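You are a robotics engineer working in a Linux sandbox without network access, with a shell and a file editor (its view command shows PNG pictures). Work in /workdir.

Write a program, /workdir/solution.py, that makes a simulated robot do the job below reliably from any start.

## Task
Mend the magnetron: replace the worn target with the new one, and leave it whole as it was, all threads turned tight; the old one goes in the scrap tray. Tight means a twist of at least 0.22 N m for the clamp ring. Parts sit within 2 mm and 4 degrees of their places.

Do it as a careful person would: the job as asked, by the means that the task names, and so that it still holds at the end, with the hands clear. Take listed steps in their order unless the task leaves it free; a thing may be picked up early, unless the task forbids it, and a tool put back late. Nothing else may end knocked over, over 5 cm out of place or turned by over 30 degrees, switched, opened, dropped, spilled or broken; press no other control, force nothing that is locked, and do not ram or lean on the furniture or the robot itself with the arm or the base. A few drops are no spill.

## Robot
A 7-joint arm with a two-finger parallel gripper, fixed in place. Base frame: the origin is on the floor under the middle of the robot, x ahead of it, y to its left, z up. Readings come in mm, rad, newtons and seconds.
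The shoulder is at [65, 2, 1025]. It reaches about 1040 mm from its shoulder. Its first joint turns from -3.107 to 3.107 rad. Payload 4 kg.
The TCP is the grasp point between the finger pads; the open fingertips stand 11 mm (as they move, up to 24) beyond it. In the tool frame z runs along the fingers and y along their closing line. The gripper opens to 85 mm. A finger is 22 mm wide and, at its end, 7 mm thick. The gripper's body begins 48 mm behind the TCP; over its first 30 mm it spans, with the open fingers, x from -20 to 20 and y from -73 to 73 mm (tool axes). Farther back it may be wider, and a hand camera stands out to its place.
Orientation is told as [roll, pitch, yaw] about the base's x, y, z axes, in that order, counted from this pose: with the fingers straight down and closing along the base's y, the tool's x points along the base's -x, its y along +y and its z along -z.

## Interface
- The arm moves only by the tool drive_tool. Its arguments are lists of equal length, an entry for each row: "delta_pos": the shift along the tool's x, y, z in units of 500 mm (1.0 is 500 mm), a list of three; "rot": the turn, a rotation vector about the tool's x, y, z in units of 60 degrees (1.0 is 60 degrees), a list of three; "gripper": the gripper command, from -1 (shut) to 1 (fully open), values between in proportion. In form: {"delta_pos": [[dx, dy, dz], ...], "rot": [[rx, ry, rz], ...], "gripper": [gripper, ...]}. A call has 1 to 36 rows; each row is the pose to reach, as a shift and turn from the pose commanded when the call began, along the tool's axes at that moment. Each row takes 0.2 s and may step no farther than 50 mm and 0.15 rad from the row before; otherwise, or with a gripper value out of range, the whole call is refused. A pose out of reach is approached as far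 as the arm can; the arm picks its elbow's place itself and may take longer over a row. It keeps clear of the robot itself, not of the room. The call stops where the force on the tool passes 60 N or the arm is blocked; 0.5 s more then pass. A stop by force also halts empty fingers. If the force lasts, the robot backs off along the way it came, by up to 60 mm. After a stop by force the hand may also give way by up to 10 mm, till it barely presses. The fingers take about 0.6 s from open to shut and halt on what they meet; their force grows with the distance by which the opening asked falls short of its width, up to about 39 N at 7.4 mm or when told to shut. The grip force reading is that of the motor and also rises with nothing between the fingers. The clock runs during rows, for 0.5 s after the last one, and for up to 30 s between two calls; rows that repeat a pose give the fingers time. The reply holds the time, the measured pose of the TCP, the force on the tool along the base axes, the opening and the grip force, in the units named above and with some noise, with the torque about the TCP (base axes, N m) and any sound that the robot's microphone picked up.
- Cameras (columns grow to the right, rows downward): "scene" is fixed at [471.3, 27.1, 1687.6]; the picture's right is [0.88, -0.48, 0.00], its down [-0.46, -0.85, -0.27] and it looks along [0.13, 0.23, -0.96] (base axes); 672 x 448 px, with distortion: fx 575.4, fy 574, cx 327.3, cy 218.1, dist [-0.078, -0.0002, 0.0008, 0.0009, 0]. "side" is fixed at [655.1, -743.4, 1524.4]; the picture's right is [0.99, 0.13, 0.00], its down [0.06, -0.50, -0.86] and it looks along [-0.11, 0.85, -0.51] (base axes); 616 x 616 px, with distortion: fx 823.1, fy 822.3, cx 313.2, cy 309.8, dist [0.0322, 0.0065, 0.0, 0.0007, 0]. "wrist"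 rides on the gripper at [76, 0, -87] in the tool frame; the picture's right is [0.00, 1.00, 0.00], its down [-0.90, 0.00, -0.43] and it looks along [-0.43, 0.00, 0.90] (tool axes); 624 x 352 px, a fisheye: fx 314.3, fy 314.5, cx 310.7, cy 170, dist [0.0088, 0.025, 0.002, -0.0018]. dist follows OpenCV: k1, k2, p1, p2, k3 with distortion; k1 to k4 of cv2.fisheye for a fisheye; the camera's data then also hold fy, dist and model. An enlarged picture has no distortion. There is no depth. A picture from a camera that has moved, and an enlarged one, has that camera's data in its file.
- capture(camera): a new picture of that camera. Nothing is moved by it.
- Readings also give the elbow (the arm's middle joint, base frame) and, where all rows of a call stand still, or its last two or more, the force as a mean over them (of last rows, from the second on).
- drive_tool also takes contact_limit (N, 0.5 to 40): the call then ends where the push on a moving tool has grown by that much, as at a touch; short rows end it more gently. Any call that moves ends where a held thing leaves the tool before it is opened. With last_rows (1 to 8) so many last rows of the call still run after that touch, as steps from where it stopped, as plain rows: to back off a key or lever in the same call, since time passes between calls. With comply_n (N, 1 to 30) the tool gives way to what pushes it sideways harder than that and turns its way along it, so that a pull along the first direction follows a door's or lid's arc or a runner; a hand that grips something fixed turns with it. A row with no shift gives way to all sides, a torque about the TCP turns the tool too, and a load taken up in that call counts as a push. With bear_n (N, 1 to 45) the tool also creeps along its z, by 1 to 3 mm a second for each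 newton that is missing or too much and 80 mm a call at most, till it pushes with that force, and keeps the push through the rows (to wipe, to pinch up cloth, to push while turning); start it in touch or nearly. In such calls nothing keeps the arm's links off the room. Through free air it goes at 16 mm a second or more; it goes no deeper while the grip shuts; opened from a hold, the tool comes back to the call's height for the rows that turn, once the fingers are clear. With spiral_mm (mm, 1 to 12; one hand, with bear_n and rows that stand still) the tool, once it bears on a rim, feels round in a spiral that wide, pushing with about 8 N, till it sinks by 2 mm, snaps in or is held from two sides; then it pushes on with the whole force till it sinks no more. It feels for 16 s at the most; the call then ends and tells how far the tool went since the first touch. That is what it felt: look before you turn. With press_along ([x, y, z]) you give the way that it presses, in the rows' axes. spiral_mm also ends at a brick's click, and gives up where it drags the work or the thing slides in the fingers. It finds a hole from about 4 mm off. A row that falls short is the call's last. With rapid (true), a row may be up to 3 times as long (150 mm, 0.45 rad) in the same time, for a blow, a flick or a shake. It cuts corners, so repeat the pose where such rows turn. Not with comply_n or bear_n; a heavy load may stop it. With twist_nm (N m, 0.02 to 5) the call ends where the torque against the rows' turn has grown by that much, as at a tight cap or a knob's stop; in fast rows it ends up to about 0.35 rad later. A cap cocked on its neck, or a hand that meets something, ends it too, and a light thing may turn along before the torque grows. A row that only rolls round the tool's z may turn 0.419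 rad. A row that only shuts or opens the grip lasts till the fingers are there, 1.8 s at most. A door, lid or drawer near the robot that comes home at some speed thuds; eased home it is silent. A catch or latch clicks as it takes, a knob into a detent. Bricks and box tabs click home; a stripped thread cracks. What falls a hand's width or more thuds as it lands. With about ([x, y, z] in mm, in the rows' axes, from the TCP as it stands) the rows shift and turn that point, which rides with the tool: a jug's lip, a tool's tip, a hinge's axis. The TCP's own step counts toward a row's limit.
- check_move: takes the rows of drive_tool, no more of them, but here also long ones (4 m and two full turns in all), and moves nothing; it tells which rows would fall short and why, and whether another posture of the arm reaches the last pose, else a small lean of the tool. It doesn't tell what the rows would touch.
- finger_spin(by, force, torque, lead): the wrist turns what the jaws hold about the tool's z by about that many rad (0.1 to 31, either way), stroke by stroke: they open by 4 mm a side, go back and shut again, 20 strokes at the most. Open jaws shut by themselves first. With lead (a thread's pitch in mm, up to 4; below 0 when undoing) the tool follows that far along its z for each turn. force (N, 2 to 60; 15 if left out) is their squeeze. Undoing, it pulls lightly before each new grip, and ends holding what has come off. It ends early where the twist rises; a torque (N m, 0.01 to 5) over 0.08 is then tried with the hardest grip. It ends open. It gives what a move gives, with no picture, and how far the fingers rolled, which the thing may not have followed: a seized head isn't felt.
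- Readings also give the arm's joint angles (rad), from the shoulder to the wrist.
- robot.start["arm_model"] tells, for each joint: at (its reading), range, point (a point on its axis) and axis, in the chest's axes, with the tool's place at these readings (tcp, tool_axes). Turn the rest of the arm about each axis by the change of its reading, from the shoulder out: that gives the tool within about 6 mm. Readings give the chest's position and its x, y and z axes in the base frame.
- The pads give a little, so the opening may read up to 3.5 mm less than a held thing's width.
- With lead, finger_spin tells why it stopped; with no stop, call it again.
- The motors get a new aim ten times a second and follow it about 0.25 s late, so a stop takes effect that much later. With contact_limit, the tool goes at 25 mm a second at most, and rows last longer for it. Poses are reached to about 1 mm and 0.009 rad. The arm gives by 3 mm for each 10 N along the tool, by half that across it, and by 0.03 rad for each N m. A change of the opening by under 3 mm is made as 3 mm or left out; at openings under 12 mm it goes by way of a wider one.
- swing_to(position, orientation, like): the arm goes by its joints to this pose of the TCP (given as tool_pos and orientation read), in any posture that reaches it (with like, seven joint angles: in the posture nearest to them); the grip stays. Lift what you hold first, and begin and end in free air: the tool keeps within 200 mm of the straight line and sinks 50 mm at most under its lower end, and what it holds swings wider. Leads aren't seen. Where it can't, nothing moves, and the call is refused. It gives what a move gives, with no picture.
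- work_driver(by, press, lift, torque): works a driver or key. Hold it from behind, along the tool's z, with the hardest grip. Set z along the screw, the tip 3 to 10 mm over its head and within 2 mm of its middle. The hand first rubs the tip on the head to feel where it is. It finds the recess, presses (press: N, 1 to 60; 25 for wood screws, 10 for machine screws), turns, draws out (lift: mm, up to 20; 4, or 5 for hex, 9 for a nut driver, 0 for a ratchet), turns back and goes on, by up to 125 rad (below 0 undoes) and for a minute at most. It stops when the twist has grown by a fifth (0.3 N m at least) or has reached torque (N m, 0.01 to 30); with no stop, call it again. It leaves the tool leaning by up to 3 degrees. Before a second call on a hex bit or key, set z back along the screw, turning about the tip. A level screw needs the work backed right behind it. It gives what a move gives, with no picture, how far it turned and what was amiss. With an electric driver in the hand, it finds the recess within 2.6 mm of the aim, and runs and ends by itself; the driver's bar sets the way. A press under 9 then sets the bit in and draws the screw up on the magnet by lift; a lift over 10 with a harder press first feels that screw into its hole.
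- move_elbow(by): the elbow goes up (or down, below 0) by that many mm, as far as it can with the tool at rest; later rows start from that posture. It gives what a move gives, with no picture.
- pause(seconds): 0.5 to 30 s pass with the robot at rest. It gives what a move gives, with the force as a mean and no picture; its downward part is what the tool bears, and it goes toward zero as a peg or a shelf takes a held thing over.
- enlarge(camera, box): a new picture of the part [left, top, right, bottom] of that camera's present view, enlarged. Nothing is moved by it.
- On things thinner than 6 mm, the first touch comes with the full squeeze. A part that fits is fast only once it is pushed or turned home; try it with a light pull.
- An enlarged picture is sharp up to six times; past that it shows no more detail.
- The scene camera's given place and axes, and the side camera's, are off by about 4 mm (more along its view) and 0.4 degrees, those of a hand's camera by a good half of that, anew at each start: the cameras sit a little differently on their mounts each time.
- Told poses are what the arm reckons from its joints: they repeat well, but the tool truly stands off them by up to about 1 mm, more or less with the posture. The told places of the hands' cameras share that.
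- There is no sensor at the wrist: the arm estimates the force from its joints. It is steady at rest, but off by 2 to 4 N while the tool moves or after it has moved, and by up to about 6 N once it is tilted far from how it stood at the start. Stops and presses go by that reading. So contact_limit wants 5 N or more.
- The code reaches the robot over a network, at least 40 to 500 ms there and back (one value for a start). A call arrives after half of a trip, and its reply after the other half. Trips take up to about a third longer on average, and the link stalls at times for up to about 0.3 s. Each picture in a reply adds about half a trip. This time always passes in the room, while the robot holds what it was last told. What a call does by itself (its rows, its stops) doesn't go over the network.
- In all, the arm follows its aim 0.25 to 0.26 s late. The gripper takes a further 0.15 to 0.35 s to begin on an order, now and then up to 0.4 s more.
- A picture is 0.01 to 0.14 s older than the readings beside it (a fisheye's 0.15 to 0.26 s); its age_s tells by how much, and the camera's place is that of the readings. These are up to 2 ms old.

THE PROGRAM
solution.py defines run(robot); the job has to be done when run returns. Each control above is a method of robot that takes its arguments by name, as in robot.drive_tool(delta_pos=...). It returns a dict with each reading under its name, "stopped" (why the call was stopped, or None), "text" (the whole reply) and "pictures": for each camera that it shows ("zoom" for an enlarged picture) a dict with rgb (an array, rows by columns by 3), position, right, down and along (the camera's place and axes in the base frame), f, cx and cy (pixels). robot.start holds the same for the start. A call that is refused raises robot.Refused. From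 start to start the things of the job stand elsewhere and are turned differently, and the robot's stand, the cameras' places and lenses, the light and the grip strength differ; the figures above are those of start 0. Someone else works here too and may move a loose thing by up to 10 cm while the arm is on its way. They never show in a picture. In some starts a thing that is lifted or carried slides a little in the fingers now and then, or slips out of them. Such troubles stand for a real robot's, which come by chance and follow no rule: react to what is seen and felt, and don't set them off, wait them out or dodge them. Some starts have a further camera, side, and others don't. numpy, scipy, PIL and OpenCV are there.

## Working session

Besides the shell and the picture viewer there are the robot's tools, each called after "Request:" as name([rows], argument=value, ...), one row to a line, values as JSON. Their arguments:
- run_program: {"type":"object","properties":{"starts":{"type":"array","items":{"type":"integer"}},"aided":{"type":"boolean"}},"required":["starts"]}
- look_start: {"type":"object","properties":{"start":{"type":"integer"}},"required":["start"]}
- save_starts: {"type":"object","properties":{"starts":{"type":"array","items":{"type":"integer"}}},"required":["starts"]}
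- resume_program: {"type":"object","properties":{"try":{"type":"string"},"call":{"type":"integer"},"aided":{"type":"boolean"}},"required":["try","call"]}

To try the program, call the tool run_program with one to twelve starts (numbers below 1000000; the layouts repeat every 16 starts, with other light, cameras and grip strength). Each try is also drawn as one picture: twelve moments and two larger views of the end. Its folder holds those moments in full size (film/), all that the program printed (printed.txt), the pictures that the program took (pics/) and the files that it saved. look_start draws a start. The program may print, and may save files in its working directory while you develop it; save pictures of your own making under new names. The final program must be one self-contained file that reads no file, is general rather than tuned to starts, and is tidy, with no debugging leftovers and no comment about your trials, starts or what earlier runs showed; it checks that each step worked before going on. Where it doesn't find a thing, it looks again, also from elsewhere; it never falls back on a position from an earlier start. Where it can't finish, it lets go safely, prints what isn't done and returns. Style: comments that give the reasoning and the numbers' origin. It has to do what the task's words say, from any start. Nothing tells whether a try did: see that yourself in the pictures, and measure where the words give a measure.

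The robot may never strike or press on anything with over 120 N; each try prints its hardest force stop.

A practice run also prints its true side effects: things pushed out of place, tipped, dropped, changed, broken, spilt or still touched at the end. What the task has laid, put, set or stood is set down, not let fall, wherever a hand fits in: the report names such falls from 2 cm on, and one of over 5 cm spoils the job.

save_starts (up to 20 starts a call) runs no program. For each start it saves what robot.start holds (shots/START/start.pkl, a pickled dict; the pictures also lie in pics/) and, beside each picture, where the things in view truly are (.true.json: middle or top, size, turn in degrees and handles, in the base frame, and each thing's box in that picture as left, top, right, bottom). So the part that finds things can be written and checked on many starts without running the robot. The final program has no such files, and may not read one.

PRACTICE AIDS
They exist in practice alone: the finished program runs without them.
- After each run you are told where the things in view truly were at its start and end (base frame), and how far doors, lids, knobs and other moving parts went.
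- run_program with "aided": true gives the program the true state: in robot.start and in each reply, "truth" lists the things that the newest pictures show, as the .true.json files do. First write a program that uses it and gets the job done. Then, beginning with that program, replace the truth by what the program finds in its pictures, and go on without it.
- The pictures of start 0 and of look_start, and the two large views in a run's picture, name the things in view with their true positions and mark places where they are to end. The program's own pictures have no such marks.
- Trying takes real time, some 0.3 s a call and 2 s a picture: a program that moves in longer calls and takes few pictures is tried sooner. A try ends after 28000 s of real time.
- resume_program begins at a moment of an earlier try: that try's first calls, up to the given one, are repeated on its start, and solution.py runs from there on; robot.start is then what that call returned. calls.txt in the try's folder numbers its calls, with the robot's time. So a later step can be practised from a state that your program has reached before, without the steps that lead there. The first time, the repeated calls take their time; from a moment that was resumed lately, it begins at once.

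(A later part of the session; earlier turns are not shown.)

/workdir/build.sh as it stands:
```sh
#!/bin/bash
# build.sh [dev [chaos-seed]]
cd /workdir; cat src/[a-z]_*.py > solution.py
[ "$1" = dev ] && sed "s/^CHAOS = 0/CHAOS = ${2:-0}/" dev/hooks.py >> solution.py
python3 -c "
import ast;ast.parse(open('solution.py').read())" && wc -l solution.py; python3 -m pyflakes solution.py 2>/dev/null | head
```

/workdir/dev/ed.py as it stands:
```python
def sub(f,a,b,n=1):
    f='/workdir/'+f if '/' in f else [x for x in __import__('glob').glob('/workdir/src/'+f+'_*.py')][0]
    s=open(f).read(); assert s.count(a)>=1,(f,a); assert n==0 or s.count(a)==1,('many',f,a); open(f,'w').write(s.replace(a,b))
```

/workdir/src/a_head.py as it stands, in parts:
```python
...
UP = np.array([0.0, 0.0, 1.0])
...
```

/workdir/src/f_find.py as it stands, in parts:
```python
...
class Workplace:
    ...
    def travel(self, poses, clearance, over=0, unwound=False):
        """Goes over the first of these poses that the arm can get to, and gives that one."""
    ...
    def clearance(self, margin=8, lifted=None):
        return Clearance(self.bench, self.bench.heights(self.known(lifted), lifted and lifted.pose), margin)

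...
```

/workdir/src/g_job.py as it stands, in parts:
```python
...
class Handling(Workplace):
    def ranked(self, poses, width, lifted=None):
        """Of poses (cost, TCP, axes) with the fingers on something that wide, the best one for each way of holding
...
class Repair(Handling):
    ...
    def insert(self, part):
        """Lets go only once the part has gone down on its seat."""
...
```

```bash
cd /workdir && cat src/f_find.py
```

```text
# ---------------------------------------------------------------------------------------------
# Getting about, and finding things
# ---------------------------------------------------------------------------------------------

LOOK_HEIGHT = 155       # of the TCP over the bench for a look: the open fingers are then 30 mm over the magnetron
HIGH = 1045             # over this height the fingers pass over a leaflet that stands on the bench
SIDES = (-np.pi / 2, -3 * np.pi / 2)        # yaws from the arm's bearing that put the camera to its left and right
SURE = 0.5              # a fit on the right thing finds 0.6 to 0.9 of its edges, one on anything else a third
UPRIGHT, AT_HEIGHT = np.diag([0, 0, 0, 1e7, 1e7, 1e7]), np.diag([0, 0, 1e5, 0, 0, 0])      # ways to hold a fit


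class Workplace:
    """The arm, the cameras, the map and the parts."""

    def __init__(self, robot):
        self.arm = Arm(robot)
        self.cameras = Cameras(robot, self.arm)
        self.parts = make_parts()
        self.bench = self.base = self.rest = self.first_scene = None
        self.held = self.in_hand = None     # a part, and its foot and axis in the tool's frame

    def known(self, but=None):
        return [(BODY, self.base, UP)] + [p.pose for p in self.parts if p.foot is not None and p not in (but, self.held)]

    def seat(self, part):
        return self.base + UP * part.seat

    def on_seat(self, part, play):
        off = part.foot - self.seat(part)
        return np.hypot(*off[:2]) < 2 and -2.5 < off[2] < play and angle(part.axis, UP) < 0.07

    # -- Ways

    def load(self):
        """Points of the hand and of what it holds, in the tool's frame."""
        points = hand_points(self.arm.gap if self.held else self.arm.opening)
        if self.held:
            points = np.concatenate([points, self.in_hand[0] + self.held.solid.surface(self.in_hand[1], 16)])
        return points

    def route(self, pos, axes, clearance, over):
        """Up and across to so far over a pose; None if the arm can't go so, or not down from there. The hand keeps
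        9 mm over all that is in the way, and a load 15 mm, since that may slide down in the fingers."""
        arm, points = self.arm, self.load()
        for laps in (0, 1, -1):
            way = sweep(arm.aim, (pos, axes), 12, laps)
            top = (15 if self.held else 9) + max(p[2] + clearance.lack(p + points @ r.T) for p, r in [arm.aim] + way)
            ends = [(np.array([*p[:2], max(p[2], top)]), r) for p, r in (arm.aim, (pos + UP * over, axes))]
            legs = [sweep(arm.aim, ends[0], 7 if self.held else 15), sweep(*ends, 20 if self.held else 35, laps)]
            if arm.can_follow(legs[0][-1:] + legs[1] + sweep(ends[1], (pos, axes), 40), clearance):
                return legs
        return None

    def travel(self, poses, clearance, over=0, unwound=False):
        """Goes over the first of these poses that the arm can get to, and gives that one."""
        poses = list(itertools.islice(poses, 60))
        for pos, axes in poses:
            legs = self.route(pos, axes, clearance, over)
            if legs:
                if np.linalg.norm(legs[0][-1][0] - self.arm.aim[0]) > 2:
                    self.arm.move(legs[0])
                self.arm.move(sweep(self.arm.aim, legs[1][0], 35)[:-1] + legs[1])
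                return pos, axes
        if not poses:
            raise Trouble("there is no room for the hand")
        if unwound:
            raise Trouble("the arm finds no way there")
        self.unwind(clearance)
        return self.travel(poses, clearance, over, True)

    def unwind(self, clearance):
        """Leaning can leave the wrist so that no straight way leads on. High up, the arm swings to its usual posture."""
        arm = self.arm
        self.rise(clearance)
        pos = arm.within_reach(arm.within_reach([*arm.pos[:2], HIGH + 80]), arm.axes)
        arm.follow(sweep(arm.aim, (pos, arm.aim[1]), 12))
        if arm.pos[2] < HIGH:
            raise Trouble("the arm doesn't get up high enough to swing")
        arm.swing(pos, arm.bearing(pos) + SIDES[0])

    def lower(self, pos):
        """Through what should be free air, but slowly and by feel."""
        if self.arm.feel(pos, force=10, step=5):
            raise Trouble("something is in the hand's way")

    def clearance(self, margin=8, lifted=None):
        return Clearance(self.bench, self.bench.heights(self.known(lifted), lifted and lifted.pose), margin)

    def hover(self, point, yaw, height=LOOK_HEIGHT):
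        """Takes the open hand over a point, or as near to that as it reaches, at a yaw from the arm's bearing."""
        arm, clearance = self.arm, self.clearance()
        axes = turn(UP * (arm.bearing(point) + yaw)) @ DOWN
        back = unit([*(arm.shoulder - point)[:2], 0])
        if arm.opening < 85:
            self.rise(clearance)
            arm.fingers(85)
        poses = [(np.array([*point[:2], self.base[2] + height]) + back * short, axes) for short in range(0, 200, 15)]
        pos, _ = self.travel((pose for pose in poses if arm.reaches(*pose)
                              and clearance.lack(pose[0] + self.load() @ axes.T) < 0), clearance)
        if np.linalg.norm(arm.aim[0] - pos) > 2:
            arm.line(pos, step=15)
        arm.raise_elbow()

    def rise(self, clearance):
        arm = self.arm
        lack = 12 + clearance.lack(arm.pos + self.load() @ arm.axes.T)
        if lack > 0:
            arm.line(arm.aim[0] + UP * min(lack, 120))

    def stand_back(self):
        """Out of the scene camera's view of the bench."""
        if self.arm.pos[2] < HIGH - 30 or angle(self.arm.axes[:, 2], -UP) > 0.3:
            self.hover(self.rest + 0.4 * (self.base - self.rest), SIDES[0], HIGH - self.base[2])
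        self.arm.swing(self.rest, self.arm.bearing(self.rest) + SIDES[0])

    # -- The magnetron

    def beside(self, bearing):
        """High up and near the robot, 300 mm from its shoulder."""
        return np.array([*(self.arm.shoulder[:2] + 300 * np.array([np.cos(bearing), np.sin(bearing)])), HIGH + 45])

    def red_discs(self, view):
        """Places that look like the cover. A leaflet shows it too, so those with wood all round come first."""
        grid = plan_grid(np.array([*self.arm.shoulder[:2], BENCH + WHOLE.height - 12]), 860)
        rgb, seen = view.colours(grid)
        score = blobs(looks_like("red", rgb, view.wood) & seen, 26)
        ring, spots = 115 * np.array(directions(np.pi / 2, 0.1)[-63:]), []
        for cell in peaks(score, 0.3, 60):
            foot = np.array([*grid[cell][:2], BENCH])
            rgb, seen = view.colours((foot + ring)[None])
            red, blue = tint(rgb[seen]).T
            if seen.sum() > 10:     # paper is all but grey, and wood is brown
                spots.append((score[cell] + 3 * min(np.median(red - blue), 0.45), foot))
        return [foot for _, foot in sorted(spots, key=lambda spot: -spot[0])]

    def check_magnetron(self, foot):
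        """From high over it, since a picture of it may be on something tall."""
        arm, views = self.arm, []
        pos = arm.within_reach([*foot[:2], HIGH + 40])
        arm.swing(pos, arm.bearing(pos) + SIDES[0])
        arm.fingers(85)
        arm.line(pos - UP * 40, step=20)
        for roll in (0, np.pi):
            arm.roll(roll)
            arm.move([arm.aim])
            views.append((self.cameras.close(foot + UP * 70, 110), self.cameras.wide()))
        close, wide = zip(*views)
        feet = (plan_grid(foot, 44)[..., None, :] + UP * np.arange(-40, 41, 2)[:, None]).reshape(-1, 3)
        foot, _ = search(WHOLE, close, [(UP, feet)])[0]
        # Till the mount is known the views disagree by some mm, to opposite sides; so each is fitted by itself.
        feet, _, found = zip(*[fit(WHOLE, foot, UP, [view], 2.5, UPRIGHT) for view in close])
        return (np.mean(feet, 0), wide) if min(found) > SURE else None

    def find_magnetron(self):
        """In the scene picture, if need be with the arm out of the way, and else with the hand camera."""
        arm, cameras, tried = self.arm, self.cameras, []
        ahead = arm.bearing(arm.pos)
        for turn_by in (None, -0.7, 0.7, 0.0, -1.4, 1.4):
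            views = []
            if turn_by is not None:
                place = self.beside(ahead + turn_by)
                arm.swing(place, ahead + turn_by + SIDES[0])
                views.append(cameras.wide())
            for view in [cameras.scene()] + views:
                for foot in self.red_discs(view)[:1 if turn_by is None else 2]:
                    if all(np.linalg.norm(foot - other) > 25 for other in tried):
                        tried.append(foot)
                        found = self.check_magnetron(foot)
                        if found:
                            return found
        raise Stuck("I can't find the magnetron")

    def measure_wood(self, camera, views):
        ring = (self.bench.out > 95) & (self.bench.out < 150)
        shown = [view.colours(self.bench.grid) for view in views]
        self.cameras.wood[camera] = np.median(np.concatenate([tint(rgb[seen & ring]) for rgb, seen in shown]), 0)
        for view in views:
            view.wood = self.cameras.wood[camera]

    def calibrate(self):
        """The hand camera's mount from four sides of the magnetron, and then the bench's height by a touch."""
        arm, cameras, shots, wide = self.arm, self.cameras, [], []
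        for yaw in (-5.5, -3.9, -2.35, -0.8):
            self.hover(self.base, yaw, LOOK_HEIGHT + 5)
            shots.append((cameras.close(self.base + UP * 80, 60), arm.axes))
            wide.append(cameras.wide())
        base, shift, twist = fit_mount(WHOLE, self.base, shots)
        if fit(WHOLE, base, UP, [view for view, _ in shots], 0.3, UPRIGHT)[2] < SURE:
            raise Trouble("the magnetron doesn't look as it should")
        self.bench.update(wide, self.known())
        self.hover(base, SIDES[0], LOOK_HEIGHT + 5)
        arm.fingers(0)
        top = base + UP * (WHOLE.height + fingertip(0))
        if not arm.feel(top - UP * 18, force=6, step=2):
            raise Trouble("I don't feel the cover's knob where I see it")
        higher = arm.pos[2] - top[2]
        arm.line(top + UP * 25)
        cameras.shift, cameras.twist = shift - UP * higher, twist       # the tool's z points down
        return base + UP * higher

    def set_base(self, base):
        self.base = base
        if self.bench is None:
            self.bench = Bench(base, self.arm.shoulder[:2])
        self.bench.move_to(base)
        for part in self.parts[:4]:
            part.foot, part.axis = self.seat(part), UP

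    def survey(self):
        arm, cameras = self.arm, self.cameras
        base, wide = self.find_magnetron()
        self.set_base(base)
        self.measure_wood("wrist", wide)
        self.bench.update(wide, self.known())
        self.set_base(self.calibrate())
        self.bench.find_plate()
        # The arm rests on the side on which the scene camera isn't.
        bearing = arm.bearing(self.base)
        side = np.sign(np.sin(bearing - arm.bearing(cameras.scene_eye))) or 1
        self.rest = self.beside(bearing + 0.9 * side)
        self.stand_back()
        view = cameras.scene()
        cameras.scene_shift = self.base - fit(WHOLE, self.base, UP, [view], 2.5, UPRIGHT + AT_HEIGHT)[0]
        self.first_scene = cameras.scene()
        self.measure_wood("scene", [self.first_scene])
        self.bench.fill_in(self.first_scene, self.known())
        return True

    # -- Loose parts

    def judge(self, part, foot, axis, found, views):
        """How sure it is that the part lies so: its edges have to be there, its colours, and room for it."""
        points, known = foot + part.solid.surface(axis, 24), self.known(part)
        if points[:, 2].min() < self.base[2] - 3.5:
            return 0.0
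        if any(solid.contains(points + 2.5 * UP - at, its_axis).mean() > 0.15 for solid, at, its_axis in known):
            return 0.0
        up = (points - foot) @ axis
        out = np.linalg.norm(points - foot - up[:, None] * axis, axis=1)
        usual, own, face = [], [], []
        for view in views:
            rgb, seen = view.colours(points[None])
            for solid, at, its_axis in known + [(part.solid, foot, axis)]:
                seen &= solid.in_sight(points - at, its_axis, view.eye - at)
            usual.extend(looks_like(part.colours, rgb, view.wood)[seen])
            own.extend(looks_like(part.own, rgb, view.wood)[seen])
            if abs(unit(view.eye - foot) @ axis) > 0.5:     # at a flat angle, metal mirrors its surroundings
                for height, inner, outer, colours in part.faces:
                    on_face = (abs(up - height) < 0.5) & (out >= inner) & (out <= outer)
                    face.extend(looks_like(colours, rgb, view.wood)[seen & on_face])
        return found * (np.mean(usual or 0) > 0.7 and np.mean(own or 0) > 0.1 and np.mean(face or 1) > 0.55)

    def lay_flat(self, part, foot, axis, found, views):
        """The close edges of a thin part leave its tilt unsure by a few degrees, so flat is taken if it fits too."""
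        flat = UP * np.sign(axis[2])
        if found > SURE / 2 and angle(axis, flat) < 0.14:
            at = foot + (axis - flat) * part.solid.height / 2
            result = fit(part.solid, at, flat, views, 0.9, UPRIGHT, self.known(part))
            if result[2] > found - 0.1:
                return result
        return foot, axis, found

    def pin_down(self, part, guesses, views):
        """Fits the part from each guess, and takes the best pose if that is beyond doubt."""
        def rated(guess, slack):
            result = self.lay_flat(part, *fit(part.solid, *guess, views, slack, known=self.known(part)), views)
            return self.judge(part, *result, views), *result[:2]

        results = [rated(guess, 2.5) for guess in guesses]
        sure, foot, axis = max(results, key=lambda result: result[0])
        if sure > SURE - 0.15:
            # Its edges lie side by side, so a fit can catch on the wrong one; and upside down it looks much the same.
            belt = np.mean(part.solid.belt)
            rivals = [(0, -axis), (2, axis), (-2, axis)] + [(0, unit(axis + k * way)) for way in across(axis) for k in (0.12, -0.12)]
            results += [rated((foot + axis * (belt + up) - other * belt, other), 1.5) for up, other in rivals]
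            sure, foot, axis = max(results, key=lambda result: result[0])
        if sure > SURE:
            part.foot, part.axis = foot, axis
        return sure > SURE

    def trials(self, part, spot, most):
        """Poses near a spot that lean by up to so much: on the bench or on something low, and on the magnetron."""
        layers = [(spot, 46, 0)]
        if np.linalg.norm((spot - self.base)[:2]) < 75:
            layers += [(self.base, 30, low) for low in range(25, part.seat + 50, 25)]
        for middle, half, low in layers:
            places = plan_grid(np.array([*middle[:2], self.base[2]]), half).reshape(-1, 1, 3)
            places = (places + UP * np.arange(low, low + 25, 2)[:, None]).reshape(-1, 3)
            yield [(axis, places - [*axis[:2] * part.solid.height / 2, part.solid.lowest(axis)])
                   for axis in directions(most, 0.25)]

    def examine(self, part, spot, again=True):
        """Looks at a spot from two sides for the part: where it should be, then upright, then in any pose."""
        close, wide, guesses = [], [], [(part.foot, part.axis)] if part.foot is not None else []
        for yaw in sorted(SIDES, key=lambda side: abs(side + np.pi - self.arm.joints[6])):
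            self.hover(spot, yaw)
            close.append(self.cameras.close(spot, 75))
            wide.append(self.cameras.wide())
        found = bool(guesses) and np.linalg.norm(part.middle - spot) < 10 and self.pin_down(part, guesses, close)
        for most in (0.5, np.pi):
            if not found:
                found = self.pin_down(part, [pose for trials in self.trials(part, spot, most)
                                             for pose in search(part.solid, close, trials, self.known(part))], close)
        self.bench.update(wide, self.known(None if found else part))
        if found and again and np.linalg.norm((part.middle - spot)[:2]) > 25:       # near the pictures' edge
            return self.examine(part, part.middle, False)
        return found

    def sightings(self, part, near):
        """Spots where the part may lie, the likeliest first: what has its colour, or has changed since the start."""
        bench, known = self.bench, self.known(part)
        self.stand_back()
        views = [self.cameras.scene()]
        for yaw in SIDES:
            self.hover(self.base, yaw, 270)
            views.append(self.cameras.wide())
        bench.update(views[1:], known)
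        shown = [bench.shown(view, part.solid.height / 2, known[1:]) for view in views]
        weight, in_tray = 0, bench.beyond_tray(bench.grid) < 10
        for view, (rgb, seen) in zip(views, shown):
            own = looks_like(part.own, rgb, view.wood) & ~(in_tray & looks_like("orange", rgb, view.wood))
            weight = weight + seen * np.maximum(own, 0.6 * looks_like("glare", rgb, view.wood))
        weight = weight / np.maximum(sum(seen for _, seen in shown), 1)
        (now, seen), (then, seen_then) = shown[0], bench.shown(self.first_scene, part.solid.height / 2, [])
        change = np.log(now + 8.0) - np.log(then + 8.0)
        change = np.abs(change - np.median(change[seen & seen_then], 0)).max(-1)
        weight = weight + 0.7 * ((change > 0.12) & seen & seen_then & (bench.out > 30))
        score = blobs(weight, part.solid.radius) - np.linalg.norm(bench.grid - near, axis=-1) / 1000
        # Pictures on a leaflet have no wood near them.
        score[(ndimage.distance_transform_edt(~bench.wood & (bench.beyond_tray(bench.grid) > 0)) * CELL > 45)
              & (bench.out > 90)] -= 0.5
        return [bench.grid[cell] + UP * part.solid.height / 2 for cell in peaks(score, -0.25, 70)]

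    def locate(self, part):
        """Where it was last, and if it isn't there, all over the bench."""
        near = self.base if part.foot is None else part.middle
        if part.foot is not None and self.examine(part, near):
            return True
        part.foot = None
        for spot in self.sightings(part, near)[:6] + [self.base + UP * 60]:
            with contextlib.suppress(Trouble):      # a spot that the arm can't get over
                if self.examine(part, spot):
                    return True
        raise Trouble(f"I can't find the {part.name}")
```

```bash
cd /workdir && cat src/b_fit.py; cat dev/hooks.py | head -120
```

```text
# ---------------------------------------------------------------------------------------------
# Pictures, and fitting turned parts to their edges
# ---------------------------------------------------------------------------------------------

def unit(v):
    v = np.asarray(v, float)
    return v / (np.linalg.norm(v, axis=-1, keepdims=True) + 1e-12)


def turn(rotvec):
    return Rotation.from_rotvec(rotvec).as_matrix()


def across(axis):
    """Two unit vectors square to the axis and to each other."""
    u = unit(np.cross(axis, [1, 0, 0] if abs(axis[0]) < 0.8 else [0, 1, 0]))
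    return u, np.cross(axis, u)


def angle(a, b):
    return float(np.arccos(np.clip(unit(a) @ unit(b), -1, 1)))


def swing_between(a, b):
    """The rotation vector that takes one direction to another the short way."""
    return unit(np.cross(a, b)) * angle(a, b)


def sample(image, uv):
    uv = uv.astype(np.float32)
    return cv2.remap(image, uv[..., 0], uv[..., 1], cv2.INTER_LINEAR, borderMode=cv2.BORDER_REPLICATE)


# Colours are told by their tint, (log red/green, log blue/green), against that of the bench's wood in the same
# camera. That leaves out both the brightness and the camera's colour cast.
WOOD = np.array([0.18, -0.30])      # the wood's tint with no cast, till it has been measured


def tint(rgb):
    log = np.log(rgb.astype(np.float32) + 4)
    return np.stack([log[..., 0] - log[..., 1], log[..., 2] - log[..., 1]], -1)


def looks_like(materials, rgb, wood):
    red, blue = np.moveaxis(tint(rgb) - wood, -1, 0)
    # A strong colour shows in dimmer light than a pale one.
    dim, lit, glare = rgb.max(-1) > 22, rgb.max(-1) > 40, rgb[..., :2].min(-1) > 215
    tests = {"wood": lit & ~glare & (abs(red + 0.5 * blue) < 0.075) & (red - blue > -0.13) & (red - blue < 0.24),
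             "red": dim & (red > 0.35) & (blue > np.minimum(0.02, 0.45 - 0.6 * red)),
             "orange": lit & (red > 0.2) & (blue < 0.0),
             "yellow": (lit | dim & (blue < -0.6)) & (red < 0.3) & (blue + 0.5 * red < -0.2),
             "grey": lit & (red < -0.04) & (blue > 0.08),
             "dark": rgb.max(-1) < 90,
             "glare": glare}
    return np.any([tests[name] for name in materials.split()], 0)


class View:
    """A picture with the place and lens of its camera."""

    def __init__(self, picture, wood=WOOD):
        self.rgb = np.ascontiguousarray(picture["rgb"], np.uint8)
        self.eye = np.array(picture["position"], float)
        self.axes = Rotation.from_matrix([picture["right"], picture["down"], picture["along"]]).as_matrix()
        self.f = np.array([picture["f"], picture.get("fy", picture["f"])], float)
        self.middle = np.array([picture["cx"], picture["cy"]], float)
        self.dist = picture.get("dist")
        self.fisheye = picture.get("model") == "fisheye"
        self.size = np.array(self.rgb.shape[1::-1])
        self.hidden = np.zeros(self.rgb.shape[:2], np.uint8)      # where the hand is in the way
        self.lab = cv2.cvtColor(cv2.GaussianBlur(self.rgb.astype(np.float32) / 255, (0, 0), 1), cv2.COLOR_RGB2Lab)
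        self.wood = wood

    def project(self, points):
        q = (np.asarray(points, float) - self.eye) @ self.axes.T
        k = self.dist
        if self.fisheye:
            r = np.hypot(q[..., 0], q[..., 1]) + 1e-9
            t = np.minimum(np.arctan2(r, q[..., 2]), 1.4)
            xy = q[..., :2] * (t * (1 + k[0] * t**2 + k[1] * t**4 + k[2] * t**6 + k[3] * t**8) / r)[..., None]
        else:
            xy = q[..., :2] / np.maximum(q[..., 2:], 1.0)
            if k is not None:
                x, y = xy[..., 0], xy[..., 1]
                r2 = np.minimum(x * x + y * y, 1.5)       # far outside the picture the polynomial folds back
                g = 1 + k[0] * r2 + k[1] * r2**2 + k[4] * r2**3
                xy = np.stack([x * g + 2 * k[2] * x * y + k[3] * (r2 + 2 * x * x),
                               y * g + 2 * k[3] * x * y + k[2] * (r2 + 2 * y * y)], -1)
        return xy * self.f + self.middle

    def sees(self, uv, masked=0):
        inside = np.all((uv > 2) & (uv < self.size - 3), -1)
        col, row = np.moveaxis(np.clip(uv, 0, self.size - 1).astype(int), -1, 0)
        return inside & ((self.hidden | masked)[row, col] == 0)

    def scale(self, point):
        """Pixels for each mm at that point."""
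        return self.f[0] / max((point - self.eye) @ self.axes[2], 20.0)

    def colours(self, points, masked=0):
        """The colours that a table of points shows, and which of the points are in view."""
        uv = self.project(points)
        return sample(cv2.blur(self.rgb, (3, 3)), uv), self.sees(uv, masked)

    def outline(self, points, mask):
        """Marks the hull of these points, as far as they lie before the camera."""
        ahead = points[(points - self.eye) @ self.axes[2] > 15]
        if len(ahead) > 2:
            cv2.fillConvexPoly(mask, cv2.convexHull(np.clip(self.project(ahead), -9999, 9999).astype(np.int32)), 1)


class Solid:
    """A turned part: its half section as (radius, height) corners, from the foot round the outside."""
    GRID = 0.1

    def __init__(self, section, marks=(), faint=()):
        self.section = np.array(section, float)
        self.radius, self.height = self.section.max(0)
        self.circles = np.array([c for c in list(section) + list(marks) if c[0] > 0 and c not in faint], float)
        widest = self.section[self.section[:, 0] > self.radius - 0.6, 1]
        self.belt = widest.min(), widest.max()      # the heights between which it is widest
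        nxt = np.roll(self.section, -1, 0)
        upright = (abs(self.section[:, 0] - nxt[:, 0]) < 0.35) & (nxt[:, 1] > self.section[:, 1] + 2) & (nxt[:, 0] > 0)
        self.walls = np.column_stack([self.section[upright], nxt[upright, 1]])
        self.skin = np.concatenate([a + (b - a) * np.linspace(0, 1, int(np.hypot(*(b - a)) / 3) + 2)[1:, None]
                                    for a, b in zip(self.section, nxt) if a[0] + b[0] > 0])
        mask = np.zeros((int(self.height / self.GRID) + 21, int(self.radius / self.GRID) + 11), np.uint8)
        cv2.fillPoly(mask, [np.round(self.section / self.GRID + [0, 10]).astype(np.int32)], 1)
        self.mask = cv2.erode(mask, np.ones((3, 3), np.uint8)) > 0      # so that no edge hides itself

    def surface(self, axis, count=36):
        """Points all over the part, from its foot."""
        u, v = across(axis)
        t = np.linspace(0, 2 * np.pi, count, endpoint=False)[:, None, None]
        return (self.skin[:, :1] * (np.cos(t) * u + np.sin(t) * v) + self.skin[:, 1:] * axis).reshape(-1, 3)

    def wall_points(self, axis):
        """The two rims of each outer wall; their hulls make up the outline."""
        u, v = across(axis)
        t = np.linspace(0, 2 * np.pi, 24, endpoint=False)[:, None]
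        return [np.concatenate([r * (np.cos(t) * u + np.sin(t) * v) + z * axis for z in (low, high)])
                for r, low, high in self.walls]

    def lowest(self, axis):
        """Height of the lowest point over the foot."""
        return (self.section @ [-np.hypot(*axis[:2]), axis[2]]).min()

    def contains(self, offsets, axis):
        z = offsets @ axis
        r = np.sqrt(np.maximum(np.einsum("...i,...i", offsets, offsets) - z * z, 0))
        rows = np.clip(z / self.GRID + 10.5, 0, self.mask.shape[0] - 1).astype(int)
        return self.mask[rows, np.minimum(r / self.GRID + 0.5, self.mask.shape[1] - 1).astype(int)]

    def in_sight(self, offsets, axis, eye):
        """Which points (from the foot, like the eye) the part itself doesn't hide."""
        far = np.hypot(2 * self.radius, self.height)
        steps = np.concatenate([[0.3, 0.6, 1.0], np.arange(1.5, far, 1.5)])
        rays = offsets[:, None] + unit(eye - offsets)[:, None] * steps[:, None]
        return ~self.contains(rays, axis).any(1)

    def edges(self, axis, eye, spacing):
        """Points on the creases and outlines that the eye sees, with their tangents."""
        u, v = across(axis)
        points, tangents = [], []
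        for r, z in self.circles:
            t = np.linspace(0, 2 * np.pi, max(10, int(2 * np.pi * r / spacing)), endpoint=False)[:, None]
            points.append(r * (np.cos(t) * u + np.sin(t) * v) + z * axis)
            tangents.append(np.cos(t) * v - np.sin(t) * u)
        out, bearing = np.hypot(eye @ u, eye @ v), np.arctan2(eye @ v, eye @ u)
        for r, low, high in self.walls[self.walls[:, 0] < out]:
            z = np.arange(low + spacing / 2, high, spacing)[:, None]
            for t in bearing + np.array([-1, 1]) * np.arccos(r / out):
                points.append(r * (np.cos(t) * u + np.sin(t) * v) + z * axis)
                tangents.append(axis + 0 * z)
        points, tangents = np.concatenate(points), np.concatenate(tangents)
        keep = self.in_sight(points, axis, eye)
        return points[keep], tangents[keep]


def picture_normals(view, points, tangents):
    uv = view.project(points)
    along = unit(view.project(points + 0.1 * tangents) - uv)
    return uv, along[:, ::-1] * [1, -1]


def edge_misfit(view, points, tangents, sigma):
    """Looks for the picture's edges within about sigma mm of a model's. Gives for each model point the way in
    space that moves it across its edge, how far along that the edge lies, and how sure that is."""
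    px = view.scale(points.mean(0))
    sigma = max(sigma * px, 0.7)
    uv, normals = picture_normals(view, points, tangents)
    s = np.arange(-np.ceil(2.5 * sigma + 1.5), np.ceil(2.5 * sigma + 1.5) + 0.1, 0.5)
    line = uv[:, None] + normals[:, None] * s[:, None]
    strips = [sample(view.lab, line + k * normals[:, None, ::-1] * [1, -1]) for k in (-2, 0, 2)]
    colour = sum(strips) / 3
    slope = np.linalg.norm(colour[:, 2:] - colour[:, :-2], axis=-1)
    # An edge that crosses the model's line rather than following it changes the colour sideways, too.
    slope -= 0.25 * np.linalg.norm(strips[2] - strips[0], axis=-1)[:, 1:-1]
    left, mid, right = slope[:, :-2], slope[:, 1:-1], slope[:, 2:]
    at = np.clip(s[2:-2] + 0.25 * (left - right) / np.minimum(left - 2 * mid + right, -1e-6), s[0], s[-1])
    # Grain makes slopes of up to about 0.4 Lab units a pixel; from 2 on an edge is beyond doubt.
    weight = np.clip((mid - 0.4) / 1.6, 0, 1) * ((mid >= left) & (mid > right)) * np.exp(-0.5 * (at / sigma) ** 2)
    best = np.arange(len(uv)), weight.argmax(1)
    ways = np.stack([((view.project(points + 0.1 * e) - uv) * normals).sum(1) for e in np.eye(3)], 1) / (0.1 * px)
    return ways, at[best] / px, weight[best]


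def edges_in_view(view, solid, foot, axis, known=()):
    """The edge points that the view shows, their tangents, and what each is worth as proof of the part."""
    points, tangents = solid.edges(axis, view.eye - foot, 1.5)
    points = foot + points
    uv = view.project(points)
    keep = view.sees(uv)
    for other, its_foot, its_axis in known:
        keep &= other.in_sight(points - its_foot, its_axis, view.eye - its_foot)
    # Seen edge on, all circles of a face fall on one line, which must count only once.
    worth = 1 / np.exp(-0.5 * (cdist(uv, uv) / view.scale(foot)) ** 2).sum(1)
    # What is hidden is left out of the count, but a few edges prove little.
    return points[keep], tangents[keep], worth[keep] / max(worth[keep].sum(), 0.6 * worth.sum())


NARROWING = (2.5, 1.5, 0.9, 0.5, 0.3)       # mm: a fit draws on ever nearer edges


def fit(solid, foot, axis, views, slack=1.5, hold=np.zeros((6, 6)), known=()):
    """Moves a part's pose till its edges lie on those in the views; gives foot, axis and the share of edges found.

    slack is how far off the first guess may be. hold ties shift and turn to that guess, in units of what one edge
    point weighs. known are the poses of other parts, which may hide this one. The arm stands up to a mm off its
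    told pose, so each view may shift a little to its side; up or down, the part's distance takes that up."""
    foot, axis = np.array(foot, float), unit(axis)
    hold = np.pad(hold, (0, len(views))) + np.diag([1e-3] * 3 + [1.0] * 3 + [8.0] * len(views))
    moved, shares = np.zeros(len(hold)), [0.0]
    for sigma in (s for s in NARROWING if s <= slack):
        seen = [edges_in_view(view, solid, foot, axis, known) for view in views]
        if min(len(points) for points, *_ in seen) < 20:
            return foot, axis, 0.0
        for _ in range(4):
            pivot = foot + axis * solid.height / 2
            normal, pull, shares = hold.copy(), -hold @ moved, []
            for view, (points, tangents, worth), own in zip(views, seen, np.eye(len(views))):
                ways, misfit, weight = edge_misfit(view, points + view.axes[0] * (own @ moved[6:]), tangents, sigma)
                rows = np.hstack([ways, np.cross(points - pivot, ways), np.outer(ways @ view.axes[0], own)])
                normal += rows.T @ (rows * weight[:, None])
                pull += rows.T @ (weight * misfit)
                shares.append(weight @ worth)
            step = np.linalg.solve(normal, pull)
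            moved += step
            rot = turn(step[3:6])
            foot, axis = pivot + step[:3] + rot @ (foot - pivot), rot @ axis
            seen = [(pivot + step[:3] + (points - pivot) @ rot.T, tangents @ rot.T, worth)
                    for points, tangents, worth in seen]
            if max(np.abs(step).max(), 20 * np.abs(step[3:6]).max()) < 0.05 * sigma:
                break
    return foot, axis, float(np.mean(shares) + min(shares)) / 2


def fit_mount(solid, foot, shots):
    """From views of a standing solid, each with the tool's axes: where it stands, and by what shift and turn (tool
    frame) the camera sits off its told place. Rolling the hand between the views tells the two apart."""
    told = [(view.eye, view.axes) for view, _ in shots]
    prior = np.diag([1 / 2.0**2] * 3 + [1 / 0.004**2] * 3 + [1e-3] * 2)      # the mount's stated tolerance
    error = np.zeros(8)
    for sigma in np.repeat(NARROWING + (0.2,), 3):
        normal, pull = prior.copy(), -prior @ error
        for (view, tool), (eye, axes) in zip(shots, told):
            view.eye, view.axes = eye + tool @ error[:3], axes @ turn(tool @ error[3:6]).T
            points, tangents, _ = edges_in_view(view, solid, foot + [*error[6:], 0], UP)
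            ways, misfit, weight = edge_misfit(view, points, tangents, sigma)
            rows = np.hstack([-ways @ tool, -np.cross(points - view.eye, ways) @ tool, ways[:, :2]])
            normal += rows.T @ (rows * weight[:, None])
            pull += rows.T @ (weight * misfit)
        error += np.linalg.solve(normal, pull)
    return foot + [*error[6:], 0], error[:3], error[3:6]


def directions(most, step):
    """Axes about a step apart that lean by up to so much."""
    return [np.array([np.sin(lean) * np.cos(t), np.sin(lean) * np.sin(t), np.cos(lean)])
            for lean in np.linspace(0, most, int(round(most / step)) + 1)
            for t in np.linspace(0, 2 * np.pi, max(1, int(round(2 * np.pi * np.sin(lean) / step))), endpoint=False)]


def edge_maps(view, point, known):
    """The picture's edges near a point at one pixel a mm, in eight directions, without those of known parts."""
    shrink = 1 / view.scale(point)
    lab = cv2.GaussianBlur(cv2.resize(view.lab, None, fx=shrink, fy=shrink, interpolation=cv2.INTER_AREA), (0, 0), 0.6)
    dx, dy = cv2.Sobel(lab, cv2.CV_32F, 1, 0) / 8, cv2.Sobel(lab, cv2.CV_32F, 0, 1) / 8
    mute = cv2.dilate(cv2.resize(view.hidden, lab.shape[1::-1], interpolation=cv2.INTER_NEAREST), None)
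    maps = []
    for t in np.arange(8) * np.pi / 8:
        c, s = np.float32(np.cos(t)), np.float32(np.sin(t))
        slope = np.linalg.norm(c * dx + s * dy, axis=-1) - np.linalg.norm(c * dy - s * dx, axis=-1)
        maps.append(np.clip((slope - 0.5) / 2.5, 0, 1) * (mute == 0))
    for solid, foot, axis in known:
        points, tangents = solid.edges(axis, view.eye - foot, 1.0)
        uv, normals = picture_normals(view, foot + points, tangents)
        for (u, v), k in zip(np.round((uv + 0.5) * shrink - 0.5).astype(int), direction_bins(normals)):
            for near in (k - 1, k, k + 1):
                cv2.circle(maps[near % 8], (int(u), int(v)), 1, 0, -1)
    # Less what lies all round: print and clutter have edges everywhere, and would match anything.
    return [np.pad(cv2.GaussianBlur(m, (0, 0), 0.9) - 0.7 * cv2.blur(m, (13, 13)), 200) for m in maps], shrink


def direction_bins(normals):
    return np.round(np.arctan2(normals[:, 1], normals[:, 0]) / (np.pi / 8)).astype(int) % 8


def search(solid, views, trials, known=(), count=5):
    """The likeliest few poses, roughly. trials are pairs of an axis and the feet to try with it, all near by."""
    maps = [edge_maps(view, trials[0][1].mean(0), known) for view in views]
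    ranked = []
    for axis, feet in trials:
        foot, middle, score = feet.mean(0), axis * solid.height / 2, 0
        for view, (strength, shrink) in zip(views, maps):
            # Over a short way a part's outline hardly changes, so one template slides over all the places.
            points, tangents = solid.edges(axis, view.eye - foot, 3.0)
            uv, normals = picture_normals(view, foot + points, tangents)
            steps = np.clip(np.round((uv - view.project(foot + middle)) * shrink), -99, 99).astype(int)
            places = np.round((view.project(feet + middle) + 0.5) * shrink - 0.5).astype(int) + 200
            places = np.clip(places, 100, np.array(strength[0].shape[::-1]) - 101)
            (left, top), (right, bottom) = places.min(0), places.max(0) + 1
            total = np.zeros((bottom - top, right - left), np.float32)
            for (du, dv), k in zip(steps, direction_bins(normals)):
                total += strength[k][top + dv:bottom + dv, left + du:right + du]
            score = score + total[places[:, 1] - top, places[:, 0] - left] / np.sqrt(len(steps) + 1)
        for _ in range(2):
            best = score.argmax()
            ranked.append((score[best], feet[best], axis))
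            score[np.linalg.norm(feet - feet[best], axis=1) < 20] = -np.inf
    poses = []
    for _, foot, axis in sorted(ranked, key=lambda entry: -entry[0]):
        if len(poses) < count and all(angle(axis, a) > 0.35 or np.linalg.norm(foot - f) > 10 for f, a in poses):
            poses.append((foot, axis))
    return poses




# ===== dev hooks =====
import pickle as _pk, sys as _sys, time as _time, traceback as _tb
np.set_printoptions(precision=2, suppress=True, linewidth=250)
_LOG, _REC, _TRUTH = [], [], {}
def _log(*a):
    _LOG.append(' '.join(str(x) for x in a))
def _chain():
    f, names = _sys._getframe(2), []
    while f:
        n = f.f_code.co_name
        if n == 'run': break
        if n not in ('drive', 'follow', '<lambda>', '<genexpr>', '_run', 'persist', 'wrapped', 'call', 'move'): names.append(n)
        f = f.f_back
    return '>'.join(names[::-1][-3:])
def _note(r):
    for t in r.get('truth', []) or []:
        if 'carton' not in t['name']: _TRUTH[t['name']] = t
class _Spy:
    def __init__(s, robot):
        s._r, s.start, s.Refused, s.n = robot, robot.start, robot.Refused, 0
        s.rec('start', {}, robot.start); _note(robot.start)
    def rec(s, name, kw, r):
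        c = dict(r)
        c['pictures'] = {k: dict(v, rgb=cv2.imencode('.png', v['rgb'])[1]) for k, v in r.get('pictures', {}).items()}
        _REC.append((name, kw, c))
    def __getattr__(s, name):
        def call(**kw):
            try: r = getattr(s._r, name)(**kw)
            except s.Refused as e:
                _REC.append((name, kw, str(e))); _log('REFUSED', name, _chain(), e); raise
            s.n += 1; s.rec(name, kw, r); _note(r)
            if 'tool_pos' in r and name not in ('capture', 'enlarge'):
                opt = {k: v for k, v in kw.items() if k in ('contact_limit', 'bear_n', 'spiral_mm', 'twist_nm')}
                extra = [l[:150] for l in r['text'].split('\n') if not l.startswith(('clock', 'tool_pos', 'orientation', 'force', 'torque', 'finger_', 'elbow', 'chest', 'joint angles', 'joints allow', 'mean force'))]
                j = r['joint angles']
                _log(s.n, f"t{r['clock']:.0f}", _chain(), len(kw.get('rot', [])) or name, *opt.values(), r['tool_pos'], np.round(r['orientation'], 2).tolist(),
                     'F', r['force'], 'Tz', r['torque'][2], 'g', r['finger_gap'], f"j3 {j[2]:.1f} j7 {j[6]:.1f} e{r['elbow'][2]:.0f}", *extra)
            else: _log(s.n, name, kw.get('camera'), _chain())
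            return r
        return call
def _vs(part, foot, axis):
    t = _TRUTH.get(part.name)
    if not t or foot is None: return ''
    return f"err {foot + axis * part.solid.height / 2 - t['centre']} tilt {np.degrees(angle(axis, UP)):.1f} true {t['tilt']}"
def _wrap(cls, name, after):
    old = getattr(cls, name)
    def wrapped(self, *a, **k):
        t0 = _time.process_time(); out = old(self, *a, **k); after(self, out, _time.process_time() - t0, *a); return out
    setattr(cls, name, wrapped)
_wrap(Workplace, 'judge', lambda s, o, t, p, f, a, found, v: _log(f'     fit {p.name} found {found:.2f} sure {o:.2f}', f, a))
_wrap(Workplace, 'pin_down', lambda s, o, t, p, *a: _log('  ## PIN', p.name, o, f'{t:.1f}s', *((p.foot, _vs(p, p.foot, p.axis)) if o else ('truth', _TRUTH.get(p.name, {}).get('centre'), _TRUTH.get(p.name, {}).get('tilt')))))
_wrap(Workplace, 'survey', lambda s, o, t: _log('  ## SURVEY', s.base, s.cameras.shift, s.cameras.twist * 1000, s.cameras.scene_shift, s.cameras.wood, 'tray', s.bench.tray, _TRUTH.get('scrap tray'), _TRUTH.get('shield', {}).get('centre')))
_wrap(Workplace, 'sightings', lambda s, o, t, p, n: _log('  ## SIGHT', p.name, np.array(o[:6])[:, :2].tolist() if o else o, _TRUTH.get(p.name, {}).get('centre')))
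_wrap(Handling, 'look_in_hand', lambda s, o, t: _log('  ## HAND', s.held.name, f'{t:.1f}s', *s.in_hand, _vs(s.held, *s.held_pose())))
_rr = Handling.reach_round
def reach_round(self, part):
    out = _rr(self, part); _log('  ## GRIP', part.name, out, 'lean', round(np.degrees(angle(self.arm.axes[:, 2], -UP)))); return out
Handling.reach_round = reach_round
_run, _print = run, print
def print(*a, **k):
    _log('>>>', *a); _print(*a, **k)
def run(robot):
    try: _run(_Spy(robot))
    except Exception:
        print(_tb.format_exc()[-1400:])
    finally:
        if getattr(robot, 'replay', False) is not True:
            open('log.txt', 'w').write('\n'.join(_LOG) + '\n'); _pk.dump(_REC, open('rec.pkl', 'wb')); _print(' ' * 1600)


# ---- deliberate drops and misplacements, to exercise the recovery
CHAOS = 0
if CHAOS:
    _move, _look, _rng, _drops = Arm.move, Handling.look_in_hand, [], {}
    def move(self, poses):
        W = _sys._getframe(1).f_locals.get('self')
        if not _rng: _rng.append(np.random.default_rng(int(self.robot.start['pictures']['scene']['rgb'].sum()) + CHAOS))
        rng = _rng[0]
        if _sys._getframe(1).f_code.co_name == 'travel' and W.held and len(poses) > 4 and W.in_hand[1][2] < -0.8 and _drops.get(W.held.name, 0) < 3 and rng.random() * (3 if W.held.name == 'shield' else 1) < (0.55 if np.linalg.norm((poses[-1][0] - self.pos)[:2]) > 30 else 0.05):
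            _drops[W.held.name] = _drops.get(W.held.name, 0) + 1
            k = int(rng.integers(1, min(len(poses), 19) - 2)); self.follow(poses[:k]); self.held_width, self.opening = None, self.gap + 14
            self.follow(poses[k:k + 4]); self.fingers(0); _log('>>> CHAOS drop', W.held.name, self.pos)
            raise Slipped('dropped')
        return _move(self, poses)
    Arm.move = move
    def look_in_hand(self):
        out = _look(self)
        if _sys._getframe(1).f_code.co_name == 'insert' and not out and _rng[0].random() < 0.3:
            a = _rng[0].uniform(0, 6.28); self.in_hand = self.in_hand[0] + 3.0 * np.array([np.cos(a), np.sin(a), 0]), self.in_hand[1]; _log('>>> CHAOS offset', self.held.name)
        return out
    Handling.look_in_hand = look_in_hand
```

```bash
cd /workdir && python3 - <<'E'
import sys
sys.path.insert(0,'dev')
from ed import sub
sub('g', """            # The fingers come down to within a mm of the post, which the map is too coarse to tell.
            poses.append((cost, pos + UP * 3, axes))
        return self.travel(self.ranked(poses, arm.gap), self.clearance(), 8)[0] - UP * 3""",
"""            poses.append((cost, pos + UP * 3, axes))
        # The fingers come within a few mm of the post, which the map is too coarse to tell: so 3 higher and 4 wider.
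        return self.travel(self.ranked(poses, arm.held_width + 4), self.clearance(), 8)[0] - UP * 3""")
E
./build.sh dev
```

```text
1744 solution.py
```

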